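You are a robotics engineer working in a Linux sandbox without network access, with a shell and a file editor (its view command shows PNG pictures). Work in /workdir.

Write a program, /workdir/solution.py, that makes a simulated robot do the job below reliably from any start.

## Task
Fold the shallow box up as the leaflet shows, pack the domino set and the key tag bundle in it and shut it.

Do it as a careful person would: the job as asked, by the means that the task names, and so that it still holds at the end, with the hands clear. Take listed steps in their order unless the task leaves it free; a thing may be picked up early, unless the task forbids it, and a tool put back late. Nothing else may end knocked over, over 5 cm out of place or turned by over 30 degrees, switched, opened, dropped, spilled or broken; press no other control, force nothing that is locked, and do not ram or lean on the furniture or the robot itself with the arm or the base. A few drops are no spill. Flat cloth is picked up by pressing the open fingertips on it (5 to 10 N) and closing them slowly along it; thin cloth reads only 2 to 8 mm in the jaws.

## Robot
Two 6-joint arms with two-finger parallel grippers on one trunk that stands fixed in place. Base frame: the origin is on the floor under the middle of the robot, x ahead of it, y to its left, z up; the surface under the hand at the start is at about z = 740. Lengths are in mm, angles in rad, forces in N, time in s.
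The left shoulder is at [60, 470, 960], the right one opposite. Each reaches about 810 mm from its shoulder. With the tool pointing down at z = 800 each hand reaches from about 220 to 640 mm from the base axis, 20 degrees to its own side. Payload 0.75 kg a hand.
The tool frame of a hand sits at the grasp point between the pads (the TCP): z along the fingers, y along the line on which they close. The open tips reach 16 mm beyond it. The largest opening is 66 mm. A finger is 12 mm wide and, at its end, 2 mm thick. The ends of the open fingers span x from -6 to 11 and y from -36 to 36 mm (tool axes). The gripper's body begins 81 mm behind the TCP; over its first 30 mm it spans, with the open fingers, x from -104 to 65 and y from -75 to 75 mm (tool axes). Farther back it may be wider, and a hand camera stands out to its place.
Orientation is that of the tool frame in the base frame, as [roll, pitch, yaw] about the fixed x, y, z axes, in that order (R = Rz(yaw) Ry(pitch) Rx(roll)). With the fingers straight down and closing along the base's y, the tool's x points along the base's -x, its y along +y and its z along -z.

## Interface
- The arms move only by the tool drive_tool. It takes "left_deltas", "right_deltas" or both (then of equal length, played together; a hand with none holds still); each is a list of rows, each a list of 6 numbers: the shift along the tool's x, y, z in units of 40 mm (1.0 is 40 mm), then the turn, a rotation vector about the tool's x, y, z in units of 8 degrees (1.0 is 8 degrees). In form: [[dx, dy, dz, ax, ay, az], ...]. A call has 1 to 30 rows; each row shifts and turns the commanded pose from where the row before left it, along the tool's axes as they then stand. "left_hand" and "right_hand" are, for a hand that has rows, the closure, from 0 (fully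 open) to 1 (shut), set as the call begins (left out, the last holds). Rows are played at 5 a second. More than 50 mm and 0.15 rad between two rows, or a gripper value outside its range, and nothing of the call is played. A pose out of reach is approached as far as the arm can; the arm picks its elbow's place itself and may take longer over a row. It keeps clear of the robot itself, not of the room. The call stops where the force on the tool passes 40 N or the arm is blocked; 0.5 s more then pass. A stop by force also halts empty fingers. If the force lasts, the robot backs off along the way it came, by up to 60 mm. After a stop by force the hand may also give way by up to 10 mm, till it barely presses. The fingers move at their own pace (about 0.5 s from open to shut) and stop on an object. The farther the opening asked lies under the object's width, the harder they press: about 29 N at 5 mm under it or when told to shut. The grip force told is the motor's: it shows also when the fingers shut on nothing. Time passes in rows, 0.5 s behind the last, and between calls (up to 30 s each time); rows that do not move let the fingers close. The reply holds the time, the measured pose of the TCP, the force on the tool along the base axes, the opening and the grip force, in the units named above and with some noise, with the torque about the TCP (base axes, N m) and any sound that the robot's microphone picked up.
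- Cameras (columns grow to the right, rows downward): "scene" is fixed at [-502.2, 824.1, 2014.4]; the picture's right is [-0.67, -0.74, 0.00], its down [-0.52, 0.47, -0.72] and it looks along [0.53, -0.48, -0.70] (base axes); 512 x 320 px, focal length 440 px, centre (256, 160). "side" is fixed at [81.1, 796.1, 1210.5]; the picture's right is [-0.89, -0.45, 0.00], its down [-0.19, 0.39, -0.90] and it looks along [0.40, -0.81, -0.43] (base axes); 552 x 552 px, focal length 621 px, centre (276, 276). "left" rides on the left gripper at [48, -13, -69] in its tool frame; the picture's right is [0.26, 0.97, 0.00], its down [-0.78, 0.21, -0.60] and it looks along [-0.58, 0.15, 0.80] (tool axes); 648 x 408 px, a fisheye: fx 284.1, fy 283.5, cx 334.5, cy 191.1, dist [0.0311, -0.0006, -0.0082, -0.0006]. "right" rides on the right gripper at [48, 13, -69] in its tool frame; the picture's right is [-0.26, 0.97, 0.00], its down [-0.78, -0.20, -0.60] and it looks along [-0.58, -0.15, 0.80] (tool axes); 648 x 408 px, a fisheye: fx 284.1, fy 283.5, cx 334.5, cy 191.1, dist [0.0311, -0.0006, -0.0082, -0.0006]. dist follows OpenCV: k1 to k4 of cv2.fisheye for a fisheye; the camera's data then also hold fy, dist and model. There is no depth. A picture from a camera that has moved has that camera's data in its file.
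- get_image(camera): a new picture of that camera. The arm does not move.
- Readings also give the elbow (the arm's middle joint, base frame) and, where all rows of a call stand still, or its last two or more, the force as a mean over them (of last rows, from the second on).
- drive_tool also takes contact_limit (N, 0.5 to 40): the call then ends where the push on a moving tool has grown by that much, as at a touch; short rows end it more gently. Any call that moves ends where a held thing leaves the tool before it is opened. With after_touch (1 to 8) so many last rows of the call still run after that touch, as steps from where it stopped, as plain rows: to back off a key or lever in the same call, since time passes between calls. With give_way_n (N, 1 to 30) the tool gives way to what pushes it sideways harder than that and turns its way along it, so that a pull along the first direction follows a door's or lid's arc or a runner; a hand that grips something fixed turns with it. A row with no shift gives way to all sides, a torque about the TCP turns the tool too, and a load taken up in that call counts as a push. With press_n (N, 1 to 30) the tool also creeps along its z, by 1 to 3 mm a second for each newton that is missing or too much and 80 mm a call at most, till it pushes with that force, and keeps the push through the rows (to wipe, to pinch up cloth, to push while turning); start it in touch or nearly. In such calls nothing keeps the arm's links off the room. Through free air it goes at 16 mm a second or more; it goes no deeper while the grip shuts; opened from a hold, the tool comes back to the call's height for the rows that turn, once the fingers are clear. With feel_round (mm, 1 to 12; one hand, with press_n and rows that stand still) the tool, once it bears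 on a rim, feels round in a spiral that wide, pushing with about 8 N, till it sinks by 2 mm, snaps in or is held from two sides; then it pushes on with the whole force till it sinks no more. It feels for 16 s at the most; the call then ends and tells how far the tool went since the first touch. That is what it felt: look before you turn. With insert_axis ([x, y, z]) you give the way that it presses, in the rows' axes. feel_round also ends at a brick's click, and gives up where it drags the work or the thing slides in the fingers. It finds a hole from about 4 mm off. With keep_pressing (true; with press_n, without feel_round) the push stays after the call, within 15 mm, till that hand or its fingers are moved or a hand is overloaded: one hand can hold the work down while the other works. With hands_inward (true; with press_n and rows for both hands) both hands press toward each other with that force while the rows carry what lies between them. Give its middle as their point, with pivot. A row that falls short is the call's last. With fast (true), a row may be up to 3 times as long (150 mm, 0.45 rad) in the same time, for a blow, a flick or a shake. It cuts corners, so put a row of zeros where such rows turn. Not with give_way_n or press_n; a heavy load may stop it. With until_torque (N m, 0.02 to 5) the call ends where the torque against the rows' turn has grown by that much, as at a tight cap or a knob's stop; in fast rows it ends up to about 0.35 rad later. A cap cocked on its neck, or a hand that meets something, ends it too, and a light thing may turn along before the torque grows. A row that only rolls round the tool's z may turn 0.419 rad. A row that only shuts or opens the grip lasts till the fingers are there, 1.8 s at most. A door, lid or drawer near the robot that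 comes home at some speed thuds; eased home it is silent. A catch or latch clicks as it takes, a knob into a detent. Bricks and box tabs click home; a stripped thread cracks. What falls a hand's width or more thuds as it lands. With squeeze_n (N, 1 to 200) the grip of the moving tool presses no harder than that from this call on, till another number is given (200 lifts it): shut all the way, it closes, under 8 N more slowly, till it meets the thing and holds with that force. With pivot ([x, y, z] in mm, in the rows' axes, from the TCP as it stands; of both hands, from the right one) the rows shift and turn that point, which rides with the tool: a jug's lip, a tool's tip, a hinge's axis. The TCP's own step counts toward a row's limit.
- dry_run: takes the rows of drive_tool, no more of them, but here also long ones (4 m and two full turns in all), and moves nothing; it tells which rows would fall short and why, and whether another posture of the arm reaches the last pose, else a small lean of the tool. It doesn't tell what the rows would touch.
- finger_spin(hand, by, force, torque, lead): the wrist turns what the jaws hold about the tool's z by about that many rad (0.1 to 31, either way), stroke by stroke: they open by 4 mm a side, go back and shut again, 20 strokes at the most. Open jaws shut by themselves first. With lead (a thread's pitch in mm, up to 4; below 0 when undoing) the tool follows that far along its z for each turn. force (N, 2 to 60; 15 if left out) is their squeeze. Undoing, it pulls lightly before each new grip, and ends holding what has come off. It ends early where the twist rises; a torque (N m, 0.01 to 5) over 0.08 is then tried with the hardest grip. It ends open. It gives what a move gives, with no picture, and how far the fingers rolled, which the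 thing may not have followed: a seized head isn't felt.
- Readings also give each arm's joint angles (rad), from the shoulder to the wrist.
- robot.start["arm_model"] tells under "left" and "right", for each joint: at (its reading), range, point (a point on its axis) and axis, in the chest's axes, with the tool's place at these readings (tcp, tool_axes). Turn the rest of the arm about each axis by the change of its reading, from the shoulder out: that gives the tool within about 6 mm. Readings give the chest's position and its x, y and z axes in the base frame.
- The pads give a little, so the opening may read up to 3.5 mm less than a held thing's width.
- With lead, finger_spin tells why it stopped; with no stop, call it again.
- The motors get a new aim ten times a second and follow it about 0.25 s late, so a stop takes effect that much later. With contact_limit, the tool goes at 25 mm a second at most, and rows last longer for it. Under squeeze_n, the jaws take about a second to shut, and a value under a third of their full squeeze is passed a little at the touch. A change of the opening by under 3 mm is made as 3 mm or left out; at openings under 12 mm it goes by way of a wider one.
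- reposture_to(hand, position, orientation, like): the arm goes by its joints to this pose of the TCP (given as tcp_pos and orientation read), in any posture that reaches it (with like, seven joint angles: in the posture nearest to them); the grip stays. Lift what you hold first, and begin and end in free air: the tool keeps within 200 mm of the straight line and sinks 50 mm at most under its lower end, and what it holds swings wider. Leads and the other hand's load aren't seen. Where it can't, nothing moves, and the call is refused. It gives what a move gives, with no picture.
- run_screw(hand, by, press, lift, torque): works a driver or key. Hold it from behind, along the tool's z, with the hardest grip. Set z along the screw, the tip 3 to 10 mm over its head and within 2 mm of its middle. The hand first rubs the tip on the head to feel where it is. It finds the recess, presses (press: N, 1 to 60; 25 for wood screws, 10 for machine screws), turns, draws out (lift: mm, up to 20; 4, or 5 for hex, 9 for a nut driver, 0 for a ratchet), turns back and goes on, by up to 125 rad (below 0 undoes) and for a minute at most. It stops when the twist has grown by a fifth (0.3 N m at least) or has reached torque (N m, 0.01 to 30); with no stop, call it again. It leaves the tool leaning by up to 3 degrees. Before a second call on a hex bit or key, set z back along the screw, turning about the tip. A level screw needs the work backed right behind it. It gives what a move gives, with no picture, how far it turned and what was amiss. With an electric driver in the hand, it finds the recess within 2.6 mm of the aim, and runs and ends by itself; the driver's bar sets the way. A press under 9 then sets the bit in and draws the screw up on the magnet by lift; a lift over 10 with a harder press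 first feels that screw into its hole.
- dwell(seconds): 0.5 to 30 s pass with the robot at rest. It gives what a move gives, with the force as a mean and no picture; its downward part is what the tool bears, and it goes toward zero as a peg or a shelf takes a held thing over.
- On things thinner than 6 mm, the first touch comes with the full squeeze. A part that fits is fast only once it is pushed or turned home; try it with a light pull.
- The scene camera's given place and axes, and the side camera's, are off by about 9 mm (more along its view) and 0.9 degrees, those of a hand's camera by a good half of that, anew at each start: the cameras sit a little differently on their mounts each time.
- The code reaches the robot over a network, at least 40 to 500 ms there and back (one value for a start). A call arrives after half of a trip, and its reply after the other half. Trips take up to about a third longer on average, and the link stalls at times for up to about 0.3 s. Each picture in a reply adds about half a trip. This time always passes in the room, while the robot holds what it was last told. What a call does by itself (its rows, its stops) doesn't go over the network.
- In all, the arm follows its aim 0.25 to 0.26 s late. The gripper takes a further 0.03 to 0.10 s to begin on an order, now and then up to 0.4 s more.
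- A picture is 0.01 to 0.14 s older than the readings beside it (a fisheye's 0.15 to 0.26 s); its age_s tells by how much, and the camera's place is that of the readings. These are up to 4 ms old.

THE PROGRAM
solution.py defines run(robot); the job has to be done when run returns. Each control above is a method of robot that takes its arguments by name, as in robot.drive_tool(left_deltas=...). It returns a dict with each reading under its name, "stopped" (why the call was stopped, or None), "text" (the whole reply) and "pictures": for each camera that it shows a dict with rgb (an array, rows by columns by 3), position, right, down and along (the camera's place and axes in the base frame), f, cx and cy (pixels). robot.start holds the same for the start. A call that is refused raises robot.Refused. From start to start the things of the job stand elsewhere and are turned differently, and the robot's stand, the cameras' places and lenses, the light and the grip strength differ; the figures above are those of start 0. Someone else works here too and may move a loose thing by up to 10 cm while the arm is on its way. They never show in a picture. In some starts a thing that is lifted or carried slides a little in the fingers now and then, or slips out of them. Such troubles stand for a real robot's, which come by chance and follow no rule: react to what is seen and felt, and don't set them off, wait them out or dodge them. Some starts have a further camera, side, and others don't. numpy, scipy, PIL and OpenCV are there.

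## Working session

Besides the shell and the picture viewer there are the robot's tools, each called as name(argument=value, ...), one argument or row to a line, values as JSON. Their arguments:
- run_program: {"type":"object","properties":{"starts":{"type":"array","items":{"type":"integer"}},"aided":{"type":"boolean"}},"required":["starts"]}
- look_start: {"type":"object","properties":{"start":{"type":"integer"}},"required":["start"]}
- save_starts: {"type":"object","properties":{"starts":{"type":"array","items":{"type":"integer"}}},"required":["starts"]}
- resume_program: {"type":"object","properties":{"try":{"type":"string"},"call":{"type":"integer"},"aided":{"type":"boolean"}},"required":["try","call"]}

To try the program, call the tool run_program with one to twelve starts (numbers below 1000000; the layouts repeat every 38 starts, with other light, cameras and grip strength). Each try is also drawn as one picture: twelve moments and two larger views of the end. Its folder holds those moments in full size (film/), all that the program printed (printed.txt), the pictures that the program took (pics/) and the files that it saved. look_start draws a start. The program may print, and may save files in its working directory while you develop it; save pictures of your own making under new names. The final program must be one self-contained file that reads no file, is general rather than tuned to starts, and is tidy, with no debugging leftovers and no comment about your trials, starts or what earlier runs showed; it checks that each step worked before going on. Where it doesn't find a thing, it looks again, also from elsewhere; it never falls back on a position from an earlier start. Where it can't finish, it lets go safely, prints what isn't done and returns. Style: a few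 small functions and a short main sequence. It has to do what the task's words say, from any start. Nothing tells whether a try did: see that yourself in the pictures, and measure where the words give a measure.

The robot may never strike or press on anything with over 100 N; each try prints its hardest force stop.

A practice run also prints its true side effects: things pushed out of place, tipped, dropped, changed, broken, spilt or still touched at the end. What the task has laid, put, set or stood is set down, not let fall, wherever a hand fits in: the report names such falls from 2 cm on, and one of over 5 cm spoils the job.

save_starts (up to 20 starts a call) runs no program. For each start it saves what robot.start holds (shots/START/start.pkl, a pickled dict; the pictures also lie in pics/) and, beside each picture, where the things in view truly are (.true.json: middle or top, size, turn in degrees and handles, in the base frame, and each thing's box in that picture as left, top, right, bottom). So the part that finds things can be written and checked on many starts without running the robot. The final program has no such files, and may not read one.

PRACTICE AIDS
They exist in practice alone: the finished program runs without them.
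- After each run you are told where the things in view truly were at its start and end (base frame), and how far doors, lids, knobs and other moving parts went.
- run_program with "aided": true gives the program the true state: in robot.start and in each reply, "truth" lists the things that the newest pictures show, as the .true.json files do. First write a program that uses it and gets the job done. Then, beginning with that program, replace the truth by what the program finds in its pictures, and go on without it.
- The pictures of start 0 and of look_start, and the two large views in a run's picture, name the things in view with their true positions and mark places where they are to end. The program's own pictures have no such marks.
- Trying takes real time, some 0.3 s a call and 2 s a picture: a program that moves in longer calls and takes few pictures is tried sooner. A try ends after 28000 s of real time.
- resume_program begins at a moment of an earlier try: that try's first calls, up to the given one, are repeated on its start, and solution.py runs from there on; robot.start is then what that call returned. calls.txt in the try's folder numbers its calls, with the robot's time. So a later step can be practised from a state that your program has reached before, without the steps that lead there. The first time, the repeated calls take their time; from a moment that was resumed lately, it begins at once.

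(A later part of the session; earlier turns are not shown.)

```bash
cd /workdir; cat src/vision.py
```

```text
# ---------------------------------------------------------------- the box

CARD = 3.0
THINGS = {'domino set': vec(110, 45, 26), 'key tag bundle': vec(100, 40, 25)}
Panel = namedtuple('Panel', 'parent crease outward corners')


def blank():
    """The panels of the flat blank, parents first. Paired ones carry the sign of their u."""
    def whole(*half):
        return [*half, *((-u, v) for u, v in reversed(half))]
    panels = {
        'base': Panel(None, (0, 0), V, whole((76.5, -81.6), (76.5, 81.6))),
        'front': Panel('base', (0, -81.6), -V, whole((77.7, -131.5), (77.7, -81.6))),
        'top': Panel('front', (0, -131.5), -V, whole((73.7, -138.4), (73.7, -131.5))),
        'inner': Panel('top', (0, -138.4), -V, whole((25, -185.5), (28, -188.7), (55, -188.7), (58, -185.5),
                                                     (70.5, -185.5), (73.5, -138.4))),
        'back': Panel('base', (0, 81.6), V, whole((75.5, 81.6), (75.5, 131.8))),
        'lid': Panel('back', (0, 131.8), V, whole((72, 131.8), (72, 284.6))),
        'flap': Panel('lid', (0, 284.6), V, whole((67.5, 284.6), (54, 325)))}
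    for s in (1, -1):
        def half(*corners):
            return [(s * u, v) for u, v in corners][::s]
        panels['side', s] = Panel('base', (76.5 * s, 0), s * U, half(
            (76.5, -78.2), (126.3, -78.2), (126.3, 78.2), (76.5, 78.2)))
        panels['front ear', s] = Panel(('side', s), (0, -78.2), -V, half(
            (79, -137.3), (114, -137.3), (124.5, -117), (124.5, -78.2), (79, -78.2)))
        panels['back ear', s] = Panel(('side', s), (0, 78.2), V, half(
            (79, 78.2), (124.5, 78.2), (124.5, 116), (115, 135.6), (79, 135.6)))
        panels['wing', s] = Panel('lid', (72 * s, 0), s * U, half(
            (72, 138.5), (80, 141), (88, 146), (94, 152), (104, 167), (113.3, 183), (113.3, 261), (72, 277)))
    return panels


def rim(corners):
    """Points along an outline on the card's two faces, and the outward direction at each."""
    points, normals = [], []
    for a, b in zip(np.array(corners, float), np.roll(corners, -1, 0)):
        length = np.linalg.norm(b - a)
        for d in np.arange(2.5, length - 2, 4):
            points.append([[*a + (b - a) * d / length, z] for z in (0, CARD)])
            normals.append([(b - a)[1] / length, (a - b)[0] / length, 0])
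    return np.array(points), np.array(normals)


PANELS = blank()
RIMS = {name: rim(panel.corners) for name, panel in PANELS.items()}


class Box(Frame):
    """Where the box lies and how far each of its creases is folded."""

    def __init__(self, *pose):
        super().__init__(*pose)
        self.angles = dict.fromkeys(PANELS, 0.0)
        self.expected = {}      # the angles that the work since the last look should have given
        self.loose = set()      # the creases that have been broken

    def placements(self):
        placed = {None: (self.axes, self.world(np.zeros(3)))}
        for name, panel in PANELS.items():
            (R, t), crease = placed[panel.parent], vec(*panel.crease, CARD / 2)
            fold = R @ turn((panel.outward[1], -panel.outward[0], 0), self.angles[name])
            placed[name] = fold, t + (R - fold) @ crease
        return [(name, *placed[name]) for name in PANELS]

    def edges(self):
        """Points on the panels' edges, with the directions outward and along the edge."""
        parts = [(RIMS[name][0] @ R.T + t, RIMS[name][1] @ R.T, np.cross(Z, RIMS[name][1]) @ R.T)
                 for name, R, t in self.placements()]
        return [np.concatenate(part) for part in zip(*parts)]

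    def silhouette(self, eye, grid):
        """The part of the table that the box hides from an eye."""
        mask = np.zeros(grid.shape, np.uint8)
        for name, R, t in self.placements():
            corners = np.array([(u, v, z) for u, v in PANELS[name].corners for z in (0, CARD)]) @ R.T + t
            cv2.fillConvexPoly(mask, cv2.convexHull(np.int32(grid.pixels(corners, eye) * 16)), 1, shift=4)
        return mask


# ---------------------------------------------------------------- seeing

class Grid:
    """A map of the table: rows along x, columns along y."""

    def __init__(self, centre, half, cell):
        self.corner, self.cell = np.subtract(centre[:2], half), cell
        self.shape = tuple(int(2 * h / cell) + 1 for h in half)

    def points(self, height=0):
        xy = np.moveaxis(np.indices(self.shape), 0, -1) * self.cell + self.corner
        return np.dstack([xy, np.full(self.shape, TABLE + height)])

    def pixels(self, points, eye):
        """Column and row of the places that lie behind the points, seen from the eye."""
        scale = (eye[2] - TABLE) / np.maximum(eye[2] - points[..., 2:], 10)
        return ((eye[:2] + (points[..., :2] - eye[:2]) * scale - self.corner) / self.cell)[..., ::-1]


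ROOM = Grid((500, 0), (340, 700), 4)


class View:
    """A hand camera's picture. Its pixels are sorted by their colour relative to the blue table's."""

    def __init__(self, arm, joints, picture):
        self.arm, self.joints, self.lens = arm, joints, picture
        rgb = cv2.GaussianBlur(picture['rgb'].astype(np.float32), (0, 0), 0.8) + 4
        log = np.log(rgb)
        colour = np.dstack([log[..., 0] - log[..., 1], log[..., 1] - log[..., 2], log.max(2)])
        blue = (log[..., 2] - log[..., 0] > 0.2) & (rgb.max(2) > 70)
        check(blue.sum() > 2000, 'the table is not in view')
        red, yellow, light = np.moveaxis(colour - np.median(colour[blue], 0), 2, 0)
        self.table = (red + yellow < 0.3) & (light > -0.9)
        self.card = (red + yellow > 0.74) & (red < 0.8) & (light > -1.0)
        self.colours = {'domino set': (yellow - 0.6 * red > 0.31) & (abs(red - 0.4) < 0.2) & (light > -0.6),
                        'key tag bundle': (red > 0.9) & (light > -0.8)}
        self.warmth = rgb[..., 0] - rgb[..., 2]

    @classmethod
    def take(cls, arm):
        arm.rig.wait(0.5)
        return cls(arm, arm.joints, arm.rig.robot.get_image(camera=arm.name)['pictures'][arm.name])

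    @property
    def camera(self):
        return self.arm.camera(self.joints)

    def sample(self, image, points, camera=None):
        """What an image of this view holds at an array of points in the room."""
        (eye, axes), lens = camera or self.camera, self.lens
        x, y, z = np.moveaxis((points - eye) @ axes, -1, 0)
        r = np.hypot(x, y) + 1e-9
        angle = np.minimum(np.arctan2(r, z), 1.4)
        scale = angle * np.polyval([*lens['dist'][::-1], 1], angle ** 2) / r
        return cv2.remap(np.float32(image), np.float32(lens['f'] * x * scale + lens['cx']),
                         np.float32(lens['fy'] * y * scale + lens['cy']), cv2.INTER_LINEAR)

    def table_outline(self, grid):
        solid = cv2.erode(np.uint8(self.sample(self.table, grid.points()) > 0.9), np.ones((3, 3)), iterations=2)
        return cv2.fillConvexPoly(solid, cv2.convexHull(cv2.findNonZero(solid)), 1) if solid.any() else solid

    def evidence(self, grid):
        """A map with 1 where card shows within the table's outline, -1 where the table shows, else 0."""
        table, card = (self.sample(image, grid.points()) for image in (self.table, self.card))
        return card * (self.table_outline(grid) | self.arm.rig.over_table(grid.points())) - table

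    def search(self, box, shift, swing, step=4):
        """Put the box where its silhouette agrees best with the picture, within a shift and swing of its place."""
        evidence, found = cv2.copyMakeBorder(self.evidence(ROOM), 85, 85, 85, 85, cv2.BORDER_CONSTANT), []
        near = np.uint8(np.linalg.norm(ROOM.points()[..., :2] - box.pose[:2], axis=2) < shift)
        for box.pose[2] in box.pose[2] + np.arange(-swing, swing + 1, step):
            shape = box.silhouette(self.camera[0], Grid(box.pose, (340, 340), ROOM.cell))
            _, score, _, at = cv2.minMaxLoc(cv2.matchTemplate(evidence, np.float32(shape), cv2.TM_CCORR), near)
            found.append((score, *ROOM.corner + vec(*at[::-1]) * ROOM.cell, box.pose[2]))
        box.pose = vec(*max(found)[1:])

    def scan(self, box):
        """Set the worked creases to what agrees best with the picture, between their former and expected angles."""
        grid, before, expected = Grid(box.pose, (260, 380), 2), dict(box.angles), box.expected
        evidence, eye = self.evidence(grid), self.camera[0]

        def score(angles):
            box.angles.update(angles)
            return (box.silhouette(eye, grid) * evidence).sum() - 0.6 * sum(abs(angles[n] - expected[n]) for n in angles)
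        for names in (expected, *([name] for name in expected)):
            choices = [{n: before[n] + f * (expected[n] - before[n]) for n in names} for f in np.linspace(0, 1, 12)]
            box.angles.update(max(choices, key=score))

    def fit(self, box):
        """Fit the box's place and angles to its outline. Tells whether they agree."""
        names = [name for name in PANELS if name in box.expected or box.angles[name]]

        def residuals(x):
            box.pose = x[:3]
            box.angles.update(zip(names, x[3:]))
            return misses(box.edges()[0][index], planes, camera)
        x = prior = np.r_[box.pose, [box.angles[name] for name in names]]
        camera, spread = self.camera, np.r_[30, 30, 10, [12 if name in box.expected else 1.5 for name in names]]
        for reach in (14, 8, 4, 3):
            index, planes, share = self.match(box, reach)
            x = robust_fit(residuals, x, spread, reach / 4, prior)
            residuals(x)
        return share > 0.75 and len(planes) > 50

    def find(self, name, size, floor):
        """The place of a thing to be packed, its u along its length, or None; and whether its top has that size.

        Side faces may add to the patch of its colour, but only towards the camera."""
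        grid = Grid((500, 0), (280, 680), 2)
        mask = np.uint8(self.sample(self.colours[name], grid.points(floor + size[2])) > 0.5)
        mask = cv2.morphologyEx(mask, cv2.MORPH_CLOSE, np.ones((5, 5))) * self.table_outline(grid)
        mask = cv2.morphologyEx(mask, cv2.MORPH_OPEN, np.ones((7, 7)))
        points = grid.points()[..., :2]
        middle = points.reshape(-1, 2)[cv2.GaussianBlur(np.float32(mask), (0, 0), 15).argmax()]
        points = points[(mask > 0) & (np.linalg.norm(points - middle, axis=2) < 90)]
        if len(points) < 120:
            return None, False
        centre, sides, yaw = cv2.minAreaRect(np.float32(points))
        place = Frame(*centre, (yaw + 90 * (sides[0] > sides[1])) % 180 - 90, floor)
        eye, excess = place.local(self.camera[0]), np.sort(sides)[::-1] + 2 - size[:2]
        flanks = size[2] / eye[2] * np.maximum(abs(eye[:2]) - size[:2] / 2, 0)
        place.pose[:2] -= place.axes[:2, :2] @ (np.sign(eye[:2]) * np.clip(excess, 0, flanks) / 2)
        return place, np.all((-8 < excess) & (excess < 8 + flanks))

    def match(self, box, reach, camera=None):
        """Find the box's outline against the table, up to reach mm from where it should be.

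        Gives the edge points found, the plane of sight that each lies in (camera axes) and the share found."""
        eye, axes = camera or self.camera
        points, outward, along = box.edges()
        normals = unit(np.cross(points[:, 0] - eye, along))
        normals *= np.sign((normals * outward).sum(1, keepdims=True))
        face = ((points[:, 1] - points[:, 0]) * normals).sum(1) > 0
        points, grid = points[np.arange(len(face)), face * 1], Grid(box.pose, (400, 400), 1)
        column, row = np.clip(np.rint(grid.pixels(points + 3 * normals, eye)), 0, 800).astype(int).T
        index = np.flatnonzero(box.silhouette(eye, grid)[row, column] == 0)
        steps = np.arange(-reach - 3, reach + 3.1, 0.5)
        lines = points[index, None] + normals[index, None] * steps[:, None]
        card, table, warmth = (self.sample(image, lines, (eye, axes)) for image in (self.card, self.table, self.warmth))
        drop = (warmth[:, 4:-8] - warmth[:, 8:-4]) * (card[:, :-12] > 0.5) * (table[:, 12:] > 0.5)
        seen = drop.max(1) > 4
        wrong = (table.min(1) > 0.5) | (card.min(1) > 0.5) & self.arm.rig.over_table(lines[:, -1])
        rays = lines[np.arange(len(index)), drop.argmax(1) + 6] - eye
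        planes = unit(np.cross(rays, along[index])) * 200 / np.linalg.norm(rays, axis=1, keepdims=True)
        return (index[seen], face[index][seen] * 1), planes[seen] @ axes, seen.sum() / max((seen | wrong).sum(), 1)


def misses(points, planes, camera):
    """How far points lie off their planes of sight, as if seen from 200 mm."""
    return ((points - camera[0]) @ camera[1] * planes).sum(1)


def robust_fit(residuals, x, spread, scale, prior=None):
    """Gauss-Newton with Cauchy weights; x is drawn towards the prior by its spread."""
    prior = x if prior is None else prior
    for _ in range(4):
        r = residuals(x)
        J = np.array([residuals(x + d) - r for d in np.eye(len(x)) * 0.01]).T * 100
        weighted = J.T * 0.1 / (1 + (r / scale) ** 2)
        x = x - np.linalg.solve(weighted @ J + np.diag(spread ** -2.0), weighted @ r + (x - prior) / spread ** 2)
    return x


def align(view, box):
    """Match the flat blank in a view whose camera is not calibrated yet."""
    box, x = Box(*box.pose), np.zeros(6)
    view.search(box, 70, 12)
    points, (eye, axes) = box.edges()[0], view.camera

    def camera(x):
        return eye + x[:3], turn(x[3:]) @ axes
    for reach in (20, 12, 8, 5, 3, 3):
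        index, planes, share = view.match(box, reach, camera(x))
        x = robust_fit(lambda x: misses(points[index], planes, camera(x)), x, vec(30, 30, 10, 5, 5, 5), reach / 4, 0 * x)
    return (view, index, planes) if share > 0.8 and len(planes) > 80 else None


def calibrate(rig, box, matches):
    """Fit both arms' errors and the blank's place to all matches. Gives each view's typical miss."""
    def residuals(x):
        box.pose, rig.front.errors, rig.back.errors = x[:3], x[3:18], x[18:]
        points = box.edges()[0]
        return [misses(points[index], planes, view.camera) for view, index, planes in matches]
    x = prior = np.r_[box.pose, np.zeros(30)]
    spread = np.r_[50, 50, 10, ([1, 1, 1, 2, 2, 3] + [4] * 3 + [0.5] * 3 + [1.5] * 3) * 2]
    for scale in (20, 5, 1.5):
        x = robust_fit(lambda x: np.concatenate(residuals(x)), x, spread, scale, prior)
    return np.array([np.median(abs(r)) for r in residuals(x)])
```

```bash
cd /workdir; cat src/look.py; cat src/dev.py
```

```text
# ---------------------------------------------------------------- finding things

WORLD, GRASP = Frame(), tool(0, 10)
LYING = [0, 1, 2], [0, 2, 1]      # a thing's length, width and height when it lies flat and on its side


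def rest(*arms):
    """Take hands out of the way, the upper one first, each high over its own end of the table."""
    for arm in sorted(arms, key=lambda arm: -arm.target()[2]):
        way = WORLD.way((310, 400 * arm.side, 250), tool(), tip())
        if np.linalg.norm(arm.target(way.at) - way.p) > 1:
            arm.rise(120)
            try:
                arm.jump(way)
            except Failed:      # the other hand is too near for a move by the joints
                arm.go(Way(arm.target() + 100 * unit(way.p - arm.target()), None, None, np.zeros(3)))
                arm.jump(way)


def vantage(arm, target, R, distance):
    """The hand's place from which its camera sees a point clear of the fingers."""
    return Way(target - R @ (distance * vec(-0.3, 0.1 * arm.side, 0.95)), R, arm.mount[0], np.zeros(3))


def look_from(arm, way):
    arm.jump(way)
    return View.take(arm)


def find_blank(rig):
    """Find the blank roughly, and mirror the world if its lid lies on the right."""
    for arm in rig.arms:
        arm.go(grip=0, squeeze=200)
        rest(arm)
    for side, y in ((0, -40), (1, 40), (0, -200), (1, 200)):
        arm, box = rig.arms[side], Box(450, 0, 0)
        view = look_from(arm, WORLD.way((290, y, 290), tool(), tip()))
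        rest(arm)
        view.search(box, 400, 180)
        if align(view, box):
            if abs(box.pose[2]) > 90:
                rig.face(-rig.mirror[1])
                box.pose = vec(box.pose[0], -box.pose[1], (-box.pose[2]) % 360 - 180)
            return box
    raise Failed('the blank was not found')


def survey(rig):
    """Calibrate both arms and their cameras on the flat blank, and map the table."""
    postures = ((0, 0, 0), (0, 35, -90), (-80, 0, 0), (-80, 35, 90), (0, 35, 90), (40, 40, 20), (90, 35, 0),
                (90, 0, 0), (90, 25, 180), (165, 20, 0))
    for distance in (250, 280, 230):
        box, matches, rig.views = find_blank(rig), [], []
        for arm in rig.arms:
            s, target = -arm.side, box.world((0, 70 + 160 * arm.side, 0))
            target[0] = np.clip(target[0], 400, 440)
            ways = [vantage(arm, target, tool(s * yaw, tilt, s * towards), distance) for yaw, tilt, towards in postures]
            views = [look_from(arm, way) for way in ways if arm.reaches(way)]
            matches += filter(None, (align(view, box) for view in views))
            rest(arm)
            rig.views += [*views, View.take(arm)]
        if matches:
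            calibrate(rig, box, matches)
            matches = [(view, *match[:2]) for view in rig.views if len((match := view.match(box, 6))[1]) > 30]
        if all(sum(view.arm is arm for view, _, _ in matches) >= 6 for arm in rig.arms):
            if calibrate(rig, box, matches).max() < 1.2:
                rig.edge = ROOM.points()[(table_map(rig).sum(1) > 60).argmax(), 0, 0]
                for arm in rig.arms:
                    arm.resync()
                return box
    raise Failed('the cameras could not be calibrated on the blank')


def table_map(rig):
    return np.any([view.sample(view.table, ROOM.points()) > 0.9 for view in rig.views], 0)


def locate(arm, box):
    """Measure where the box lies, and how far the creases that have been worked are folded."""
    pose, before = box.pose, box.angles
    v = -50 if arm is arm.rig.front else 235
    for u, shift, z in ((-60, 0, 140), (-70, 40, 220), (-30, -30, 180)):
        arm.hover(box.way((u, v + shift * arm.side, 0), tool(), tip()), OPEN, z)
        view = View.take(arm)
        for moved in (False, True):
            box.pose, box.angles = pose.copy(), dict(before)
            if moved:
                view.search(box, 130, 40)
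            view.scan(box)
            if view.fit(box):
                box.expected = {}
                return
        box.pose, box.angles = pose, before
    raise Failed('the box was not found as expected')


def arm_for(rig, place):
    return rig.arms[int(place.pose[1] > 0)]


def grasp_tool(arm, place):
    """The hand's orientation for taking a thing across its width, leaning outward if the thing lies far off."""
    heading = np.degrees(np.arctan2(*(place.world(0 * Z) - arm.shoulder)[1::-1])) - place.pose[2]
    choices = [turn(turn(Z, heading) @ -V, tilt) @ GRASP for tilt in range(0, 41, 4)]
    return next((R for R in choices if all(arm.reaches(place.way(z * Z, R, tip())) for z in (12, 110))), choices[-1])


def look_down(arm, place, distance):
    """Look at a place between the open fingers."""
    R = grasp_tool(arm, place)
    p = 26 * Z - R @ vec(-0.3 * distance, 0, distance)
    arm.hover(place.way(p, R, tip()), OPEN, p[2])
    return View.take(arm)


def find_thing(rig, box, name):
    """Look for a thing where it was last seen, then all over the table. The hand ends up over it."""
    spots = [Frame(x, y * side) for x, y in ((460, 380), (600, 330), (580, 500), (430, 180)) for side in (-1, 1)]
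    for place in filter(None, [rig.things.get(name), *spots]):
        for distance in (210, 90, 90, 130, 90)[place not in spots:]:
            arm, last = arm_for(rig, place), place
            u, v, _ = box.local(place.world(0 * Z))
            view, floor = look_down(arm, place, distance), CARD * (abs(u) < 110 and -80 < v < 285)
            place, whole = max((view.find(name, THINGS[name][order], floor) for order in LYING), key=lambda found: found[1])
            if not place or arm_for(rig, place) is not arm:
                break
            if whole and distance < 200 and np.linalg.norm((place.pose - last.pose)[:2]) < 25:
                rig.things[name] = place
                return place
        rest(arm)
    raise Failed(f'the {name} was not found')



# ================================================================ DEV HARNESS (not in the final program)
import os, pickle, time, traceback
np.set_printoptions(suppress=True, linewidth=220, formatter={'float': lambda v: f'{v:.1f}'.rstrip('0').rstrip('.')})
I = lambda v: str(np.round(v).astype(int).tolist()).replace(' ', '')
AB = lambda n: ''.join(w[0] for w in n.split()[2:]).upper() if n != 'shallow box lid' else 'lid'
import builtins
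def print(*a): 
    with open('out.txt', 'a') as f: builtins.print(*a, file=f)
class Spy:
    def __init__(s, robot): s.r = robot; s.start = robot.start; s.Refused = robot.Refused; s.log = []; s.n = 0; s.truth = robot.start.get('truth'); s.rig = None
    def __getattr__(s, name):
        def f(**k):
            s.n += 1
            try: r = getattr(s.r, name)(**k)
            except s.r.Refused as e: print(s.n, 'REFUSED', name, str(e)[:150]); s.n -= 1; raise
            e = dict(n=s.n, f=name, r={a: b for a, b in r.items() if a not in ('arm_model', 'pictures')})
            if name == 'get_image':
                e['pic'] = r['pictures'][k['camera']]; e['cam'] = k['camera']; s.truth = r.get('truth')
            else:
                if r['stopped']: print(s.n, 'STOP', r['stopped'][8:70])
                for l in r['text'].split('\n'):
                    if 'out of reach' in l: print(s.n, 'SHORT', l[:5], l[-70:])
                    if l.startswith('heard'): print(s.n, l)
            if s.rig: e['arms'] = {a.name: dict(goal=a.goal, at=a.at, push=a.push, errors=a.errors, side=a.side, sent=a.sent, slack=a.slack, aim=a.aim) for a in s.rig.arms}
            if STATE.get('box'): e['box'] = (STATE['box'].pose.copy(), dict(STATE['box'].angles))
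            s.log.append(e); return r
        return f
STATE = {}
def truth_text(short=False):
    spy = STATE['spy']; T = spy.truth
    if not T: return ''
    m = spy.rig.mirror[1]; b = [t for t in T if t['name'] == 'shallow box']; out = ''
    if b and STATE.get('box'):
        p = vec(b[0]['centre'][0], b[0]['centre'][1] * m, b[0]['yaw'] if m > 0 else 180 - b[0]['yaw']); d = STATE['box'].pose - p; d[2] = (d[2] + 180) % 360 - 180
        out = f"d{d - STATE.setdefault('bias', d)}" if not short else ''
    seen = STATE.setdefault('seen', {}); new = {AB(t['name']): round(t['now']) for t in T if 'now' in t}
    new = {k: v for k, v in sorted(new.items()) if abs(v - seen.get(k, 0)) > 1.5}; seen.update(new)
    return out + ' ' + ' '.join(f'{k}{v}' for k, v in new.items())
def trace(t):
    with open('out.txt', 'a') as f: f.write(t + ' ')
def dbg(tag, *arms, cam=None):
    spy = STATE.get('spy')
    if not spy: return
    spy.get_image(camera=cam or ('side' if 'side' in spy.start0['pictures'] else 'scene')); spy.log[-1]['tag'] = tag; box = STATE.get('box') or Box()
    print(spy.n, tag, *[f"{a.name[0]}{I(box.local(a.where()))} e{I(box.local(a.where()) - box.local(a.goal[0] + a.goal[1] @ a.at))} F{I(a.force @ box.axes)} w{a.width:.0f}" for a in arms], truth_text(True))
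SN = lambda n: n if isinstance(n, str) else ''.join(w[0] for w in n[0].split()) + '+-'[n[1] < 0]
_locate, _calibrate = locate, calibrate
def locate(arm, box):
    STATE['box'] = box; expect = box.expected
    try: _locate(arm, box)
    finally:
        if 'spy' in STATE and (expect or np.abs(box.pose - STATE.get('last', 0)).max() > 2): STATE['last'] = box.pose.copy(); print(STATE['spy'].n, 'at', box.pose, *[f'{SN(n)}={box.angles[n]:.0f}' for n in expect], '|', truth_text())
def calibrate(rig, box, matches):
    e = _calibrate(rig, box, matches); STATE['box'] = box
    print('cal', len(matches), 'of', len(rig.views) - 2, 'miss', round(np.median(e), 2), round(e.max(), 2), box.pose, rig.front.errors[:6], rig.back.errors[:6]); return e
def save_state(i, rig, box, spy):
    arms = [{k: v for k, v in a.__dict__.items() if k != 'rig'} for a in rig.arms]
    views = [(v.arm.side, v.joints, v.lens) for v in rig.views] if i <= 1 else []
    rest = {k: v for k, v in rig.__dict__.items() if k not in ('robot', 'front', 'back', 'arms', 'views', 'things')}
    pickle.dump(dict(i=i, arms=arms, views=views, rig=rest, things={k: (*v.pose, v.height - TABLE) for k, v in rig.things.items()}, box=box.__dict__, bias=STATE.get('bias', 0), start0=spy.start0), open(f'state{spy.n}.pkl', 'wb'))
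def load_state(d, n, spy):
    S = pickle.load(open(f'/workdir/runs/{d}/state{n}.pkl', 'rb')); spy.start = spy.start0 = S['start0']; spy.n = n; rig = Rig(spy); rig.__dict__.update(S['rig'])
    for a, v in zip(rig.arms, S['arms']): a.__dict__.update(v)
    rig.views = [View(rig.arms[int(s > 0)], j, l) for s, j, l in S['views']]; rig.things = {k: Frame(*v) for k, v in S['things'].items()}
    box = STATE['box'] = Box(); box.__dict__.update(S['box']); STATE['bias'] = S['bias']; return S['i'], rig, box
def which(prefix, now):
    if not isinstance(prefix, str): return prefix
    import glob; best = []
    for f in glob.glob(f'/workdir/runs/{prefix}_start*/state*.pkl'):
        r = pickle.load(open(f, 'rb'))['rig']['reading']
        best.append((sum(abs(np.subtract(r[k], now[k])).sum() for k in ('left_joint angles', 'right_joint angles')) + abs(r['t'] - now['t']) / 300, f.split('/')[-2], int(f.split('state')[-1][:-4])))
    print('resume', min(best)); return min(best)[1:]
def run(robot):
    spy = STATE['spy'] = Spy(robot); spy.start0 = robot.start; first, box = 0, None
    if DEV.get('resume'): first, rig, box = load_state(*which(DEV['resume'], robot.start), spy)
    else: rig = Rig(spy)
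    spy.rig = rig; t0 = time.time()
    try:
        if box is None: box = attempt(rig, survey, tries=2); print('edge', rig.edge, 'flip', rig.mirror[1]); truth_text()
        if DEV.get('exp'): experiment(rig, box); return
        for i, (_, step, *a) in list(enumerate(STEPS))[first:]:
            save_state(i, rig, box, spy)
            if i == DEV.get('stop'): break
            if i in DEV.get('skip', ()): continue
            print('==', i, step.__name__, *map(SN, [x if not isinstance(x, int) else str(x) for x in a]), spy.n); attempt(rig, step, box, *a, tries=DEV.get('tries', 3))
        else: rest(*rig.arms); print('ALL DONE')
    except Failed as e: print('FAILED', spy.n, e); dbg('failed', *rig.arms) if STATE.get('box') else 0
    except Exception: print(traceback.format_exc()[-700:])
    finally: pickle.dump(dict(log=spy.log, start=spy.start0, mirror=rig.mirror), open('log.pkl', 'wb')); print('real', round(time.time() - t0)); builtins.print(''.join(open('out.txt').readlines()[-3:])[-250:])
```

```bash
cd /workdir; ls tools; ls runs | tail -30; df -h /workdir | tail -1
```

```text
brief.sh
build.sh
calib1.py
calib2.py
calib3.py
calib4.py
colour.py
colour2.py
ed.py
extent.py
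fitbody.py
fr.py
geom.py
lean.py
locs.py
ls_starts.py
nlib.py
offline.py
out.sh
peek.py
plot.py
prises.py
sag.py
sheet.py
span.py
templ.py
templ2.py
tips.py
tipzoom.py
topview.py
trace.py
081_start13
082_start13
082_start15
082_start17
082_start24
082_start33
082_start7
083_start33
084_start33
085_start33
086_start17
086_start33
087_start10
087_start2
087_start29
087_start3
087_start4
087_start5
087_start6
087_start8
088_start11
088_start14
088_start18
088_start19
088_start20
088_start21
088_start29
088_start4
089_start14
090_start14
/dev/vda        252G  4.1G   78G   5% /
```

resume_program(
  try="088_start14",
  call=237,
  aided=true,
)

```text
start 14: the program ran to its end; ended at 382 s after 27 calls; force stops 0; side effects: flat box is still touched; flat box right side is still touched; picture: runs/091_start14/film.png
truly, at the start (base frame, mm): shallow box middle [438.0, -26.0, 741.0], turned -21.0 degrees; domino set middle [394.0, -369.0, 753.0], turned -66.0 degrees; shallow box inside top [439.0, -24.0, 743.0], turned -21.0 degrees; key tag bundle middle [452.0, 333.0, 752.0], turned -66.0 degrees; shallow box left back ear middle [383.0, 110.0, 741.0], turned to 0.0 degrees (shut 90.0, open 0.0); shallow box left side middle [344.0, 11.0, 741.0], turned to -0.0 degrees (shut 90.0, open 0.0); shallow box inner wall middle [379.0, -178.0, 741.0], turned to 0.0 degrees (shut 90.0, open 0.0); shallow box wall top middle [389.0, -152.0, 741.0], turned to -0.0 degrees (shut 90.0, open 0.0); shallow box left front ear middle [305.0, -89.0, 741.0], turned to -0.0 degrees (shut 90.0, open 0.0); shallow box back wall middle [477.0, 74.0, 741.0], turned to -0.0 degrees (shut 90.0, open 0.0); shallow box front wall middle [399.0, -125.0, 741.0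], turned to -0.0 degrees (shut 90.0, open 0.0); shallow box left lid wing middle [431.0, 204.0, 741.0], turned to 0.0 degrees (shut 90.0, open 0.0); shallow box lid middle [515.0, 168.0, 741.0], turned to 0.0 degrees (shut 90.0, open 0.0); shallow box right front ear middle [494.0, -163.0, 741.0], turned to -0.0 degrees (shut 90.0, open 0.0); shallow box right back ear middle [572.0, 36.0, 741.0], turned to 0.0 degrees (shut 90.0, open 0.0); shallow box right side middle [533.0, -63.0, 741.0], turned to -0.0 degrees (shut 90.0, open 0.0)
truly, at the end (base frame, mm): shallow box middle [408.0, -99.0, 784.0], turned -1.0 degrees; domino set middle [440.0, -431.0, 753.0], turned 1.0 degrees; shallow box inside top [408.0, -98.0, 785.0], turned -1.0 degrees; key tag bundle middle [441.0, 432.0, 752.0], turned 0.0 degrees; shallow box right front ear middle [502.0, -208.0, 819.0], turned to 0.0 degrees (shut 90.0, open 0.0); shallow box right side middle [503.0, -101.0, 819.0], turned to 11.6 degrees (shut 90.0, open 0.0); shallow box front wall middle [407.0, -206.0, 784.0], turned to 0.2 degrees (shut 90.0, open 0.0); shallow box wall top middle [407.0, -235.0, 784.0], turned to 0.2 degrees (shut 90.0, open 0.0); shallow box inner wall middle [406.0, -263.0, 784.0], turned to -0.0 degrees (shut 90.0, open 0.0); shallow box right back ear middle [504.0, 6.0, 819.0], turned to 0.0 degrees (shut 90.0, open 0.0); shallow box back wall middle [410.0, 7.0, 783.0], turned to -2.1 degrees (shut 90.0, open 0.0); shallow box left front ear middle [310.0, -206.0, 753.0], turned to 0.2 degrees (shut 90.0, open 0.0); shallow box left side middle [311.0, -98.0, 753.0], turned to 0.0 degrees (shut 90.0, open 0.0); leaflet middle [728.0, -105.0, 873.0], turned -89.0 degrees; shallow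 box left back ear middle [313.0, 8.0, 754.0], turned to 0.1 degrees (shut 90.0, open 0.0); shallow box right lid wing middle [500.0, 111.0, 805.0], turned to 0.1 degrees (shut 90.0, open 0.0)
truly, parts that move: shallow box left back ear turns from 90 (shut) to 0 (open) degrees: 0 at the start, 0 to 0.1 on the way, 0.1 at the end; shallow box left side turns from 90 (shut) to 0 (open) degrees: -0 at the start, -0 to -0 on the way, 0 at the end; shallow box inner wall turns from 90 (shut) to 0 (open) degrees: 0 at the start, 0 to 0 on the way, -0 at the end; shallow box wall top turns from 90 (shut) to 0 (open) degrees: -0 at the start, -0 to 0.2 on the way, 0.2 at the end; shallow box left front ear turns from 90 (shut) to 0 (open) degrees: -0 at the start, -0 to 0.2 on the way, 0.2 at the end; shallow box back wall turns from 90 (shut) to 0 (open) degrees: -0 at the start, -2.6 to -0 on the way, -2.1 at the end; shallow box front wall turns from 90 (shut) to 0 (open) degrees: -0 at the start, -0 to 0.2 on the way, 0.2 at the end; shallow box left lid wing turns from 90 (shut) to 0 (open) degrees: 0 at the start, 0 to 0 on the way, 0 at the end
177 wait ([407.0, -100.0, 784.0], 0.0) r[480 -163 808.1] e[-2,-1,-2] F[0,0,0] w51.5  
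179 wait ([408.0, -99.0, 784.0], -1.0) r[480.9 -162 810.8] e[-1,0,1] F[0,2,-1] w51.5  RS12
real 168
```

```bash
cd /workdir; cat runs/091_start14/out.txt; ls runs/091_start14 runs/091_start14/pics | head -50
```

```text
153 stop ([406.0, -99.0, 741.0], 0.0) r[481.7 -162.1 744.1] e[0,0,0] F[-1,-1,5] w46.2  RS19
155 open ([406.0, -99.0, 742.0], 0.0) r[485.2 -162.1 748.2] e[4,0,4] F[-1,-1,6] w56.6  
157 up ([402.0, -100.0, 750.0], -1.0) r[481.4 -163.5 761.3] e[0,-1,-4] F[2,2,-3] w57.4  
159 wait ([402.0, -101.0, 751.0], -1.0) r[479.7 -164.2 761.4] e[-2,-2,-4] F[1,1,-2] w57.4  
161 wait ([402.0, -101.0, 751.0], -1.0) r[479.6 -164.5 762.4] e[-2,-2,-3] F[1,1,-3] w57.4  
163 wait ([402.0, -101.0, 752.0], -1.0) r[480.1 -164 764.4] e[-2,-2,-1] F[0,0,-1] w57.4  
165 jaws ([399.0, -100.0, 750.0], -1.0) r[480.3 -163.8 764.6] e[-1,-2,0] F[1,2,-1] w66.1  
167 jaws ([405.0, -100.0, 754.0], -1.0) r[480.6 -164.5 764.6] e[-1,-2,0] F[0,0,-1] w51.5  
169 jaws ([400.0, -100.0, 751.0], -1.0) r[481.3 -163.9 766] e[0,-2,1] F[1,2,0] w66.1  
171 jaws ([405.0, -99.0, 755.0], -1.0) r[481 -162.6 766.8] e[-1,-1,2] F[1,1,-1] w51.5  
173 up ([406.0, -100.0, 782.0], -1.0) r[479.2 -163.7 803.7] e[-2,-2,-6] F[1,1,-2] w51.5  BW-2
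175 wait ([407.0, -100.0, 783.0], -1.0) r[479.8 -163.4 806.5] e[-2,-1,-4] F[1,1,-2] w51.5  RS15
177 wait ([407.0, -100.0, 784.0], 0.0) r[480 -163 808.1] e[-2,-1,-2] F[0,0,0] w51.5  
179 wait ([408.0, -99.0, 784.0], -1.0) r[480.9 -162 810.8] e[-1,0,1] F[0,2,-1] w51.5  RS12
real 168
runs/091_start14:
calls.txt
film
film.png
log.pkl
out.txt
pics
printed.txt
solution.py

runs/091_start14/pics:
276_scene.json
276_scene.png
278_scene.json
278_scene.png
280_scene.json
280_scene.png
282_scene.json
282_scene.png
284_scene.json
284_scene.png
286_scene.json
286_scene.png
288_scene.json
288_scene.png
290_scene.json
290_scene.png
292_scene.json
292_scene.png
294_scene.json
294_scene.png
296_scene.json
296_scene.png
298_scene.json
298_scene.png
300_scene.json
300_scene.png
302_scene.json
302_scene.png
```

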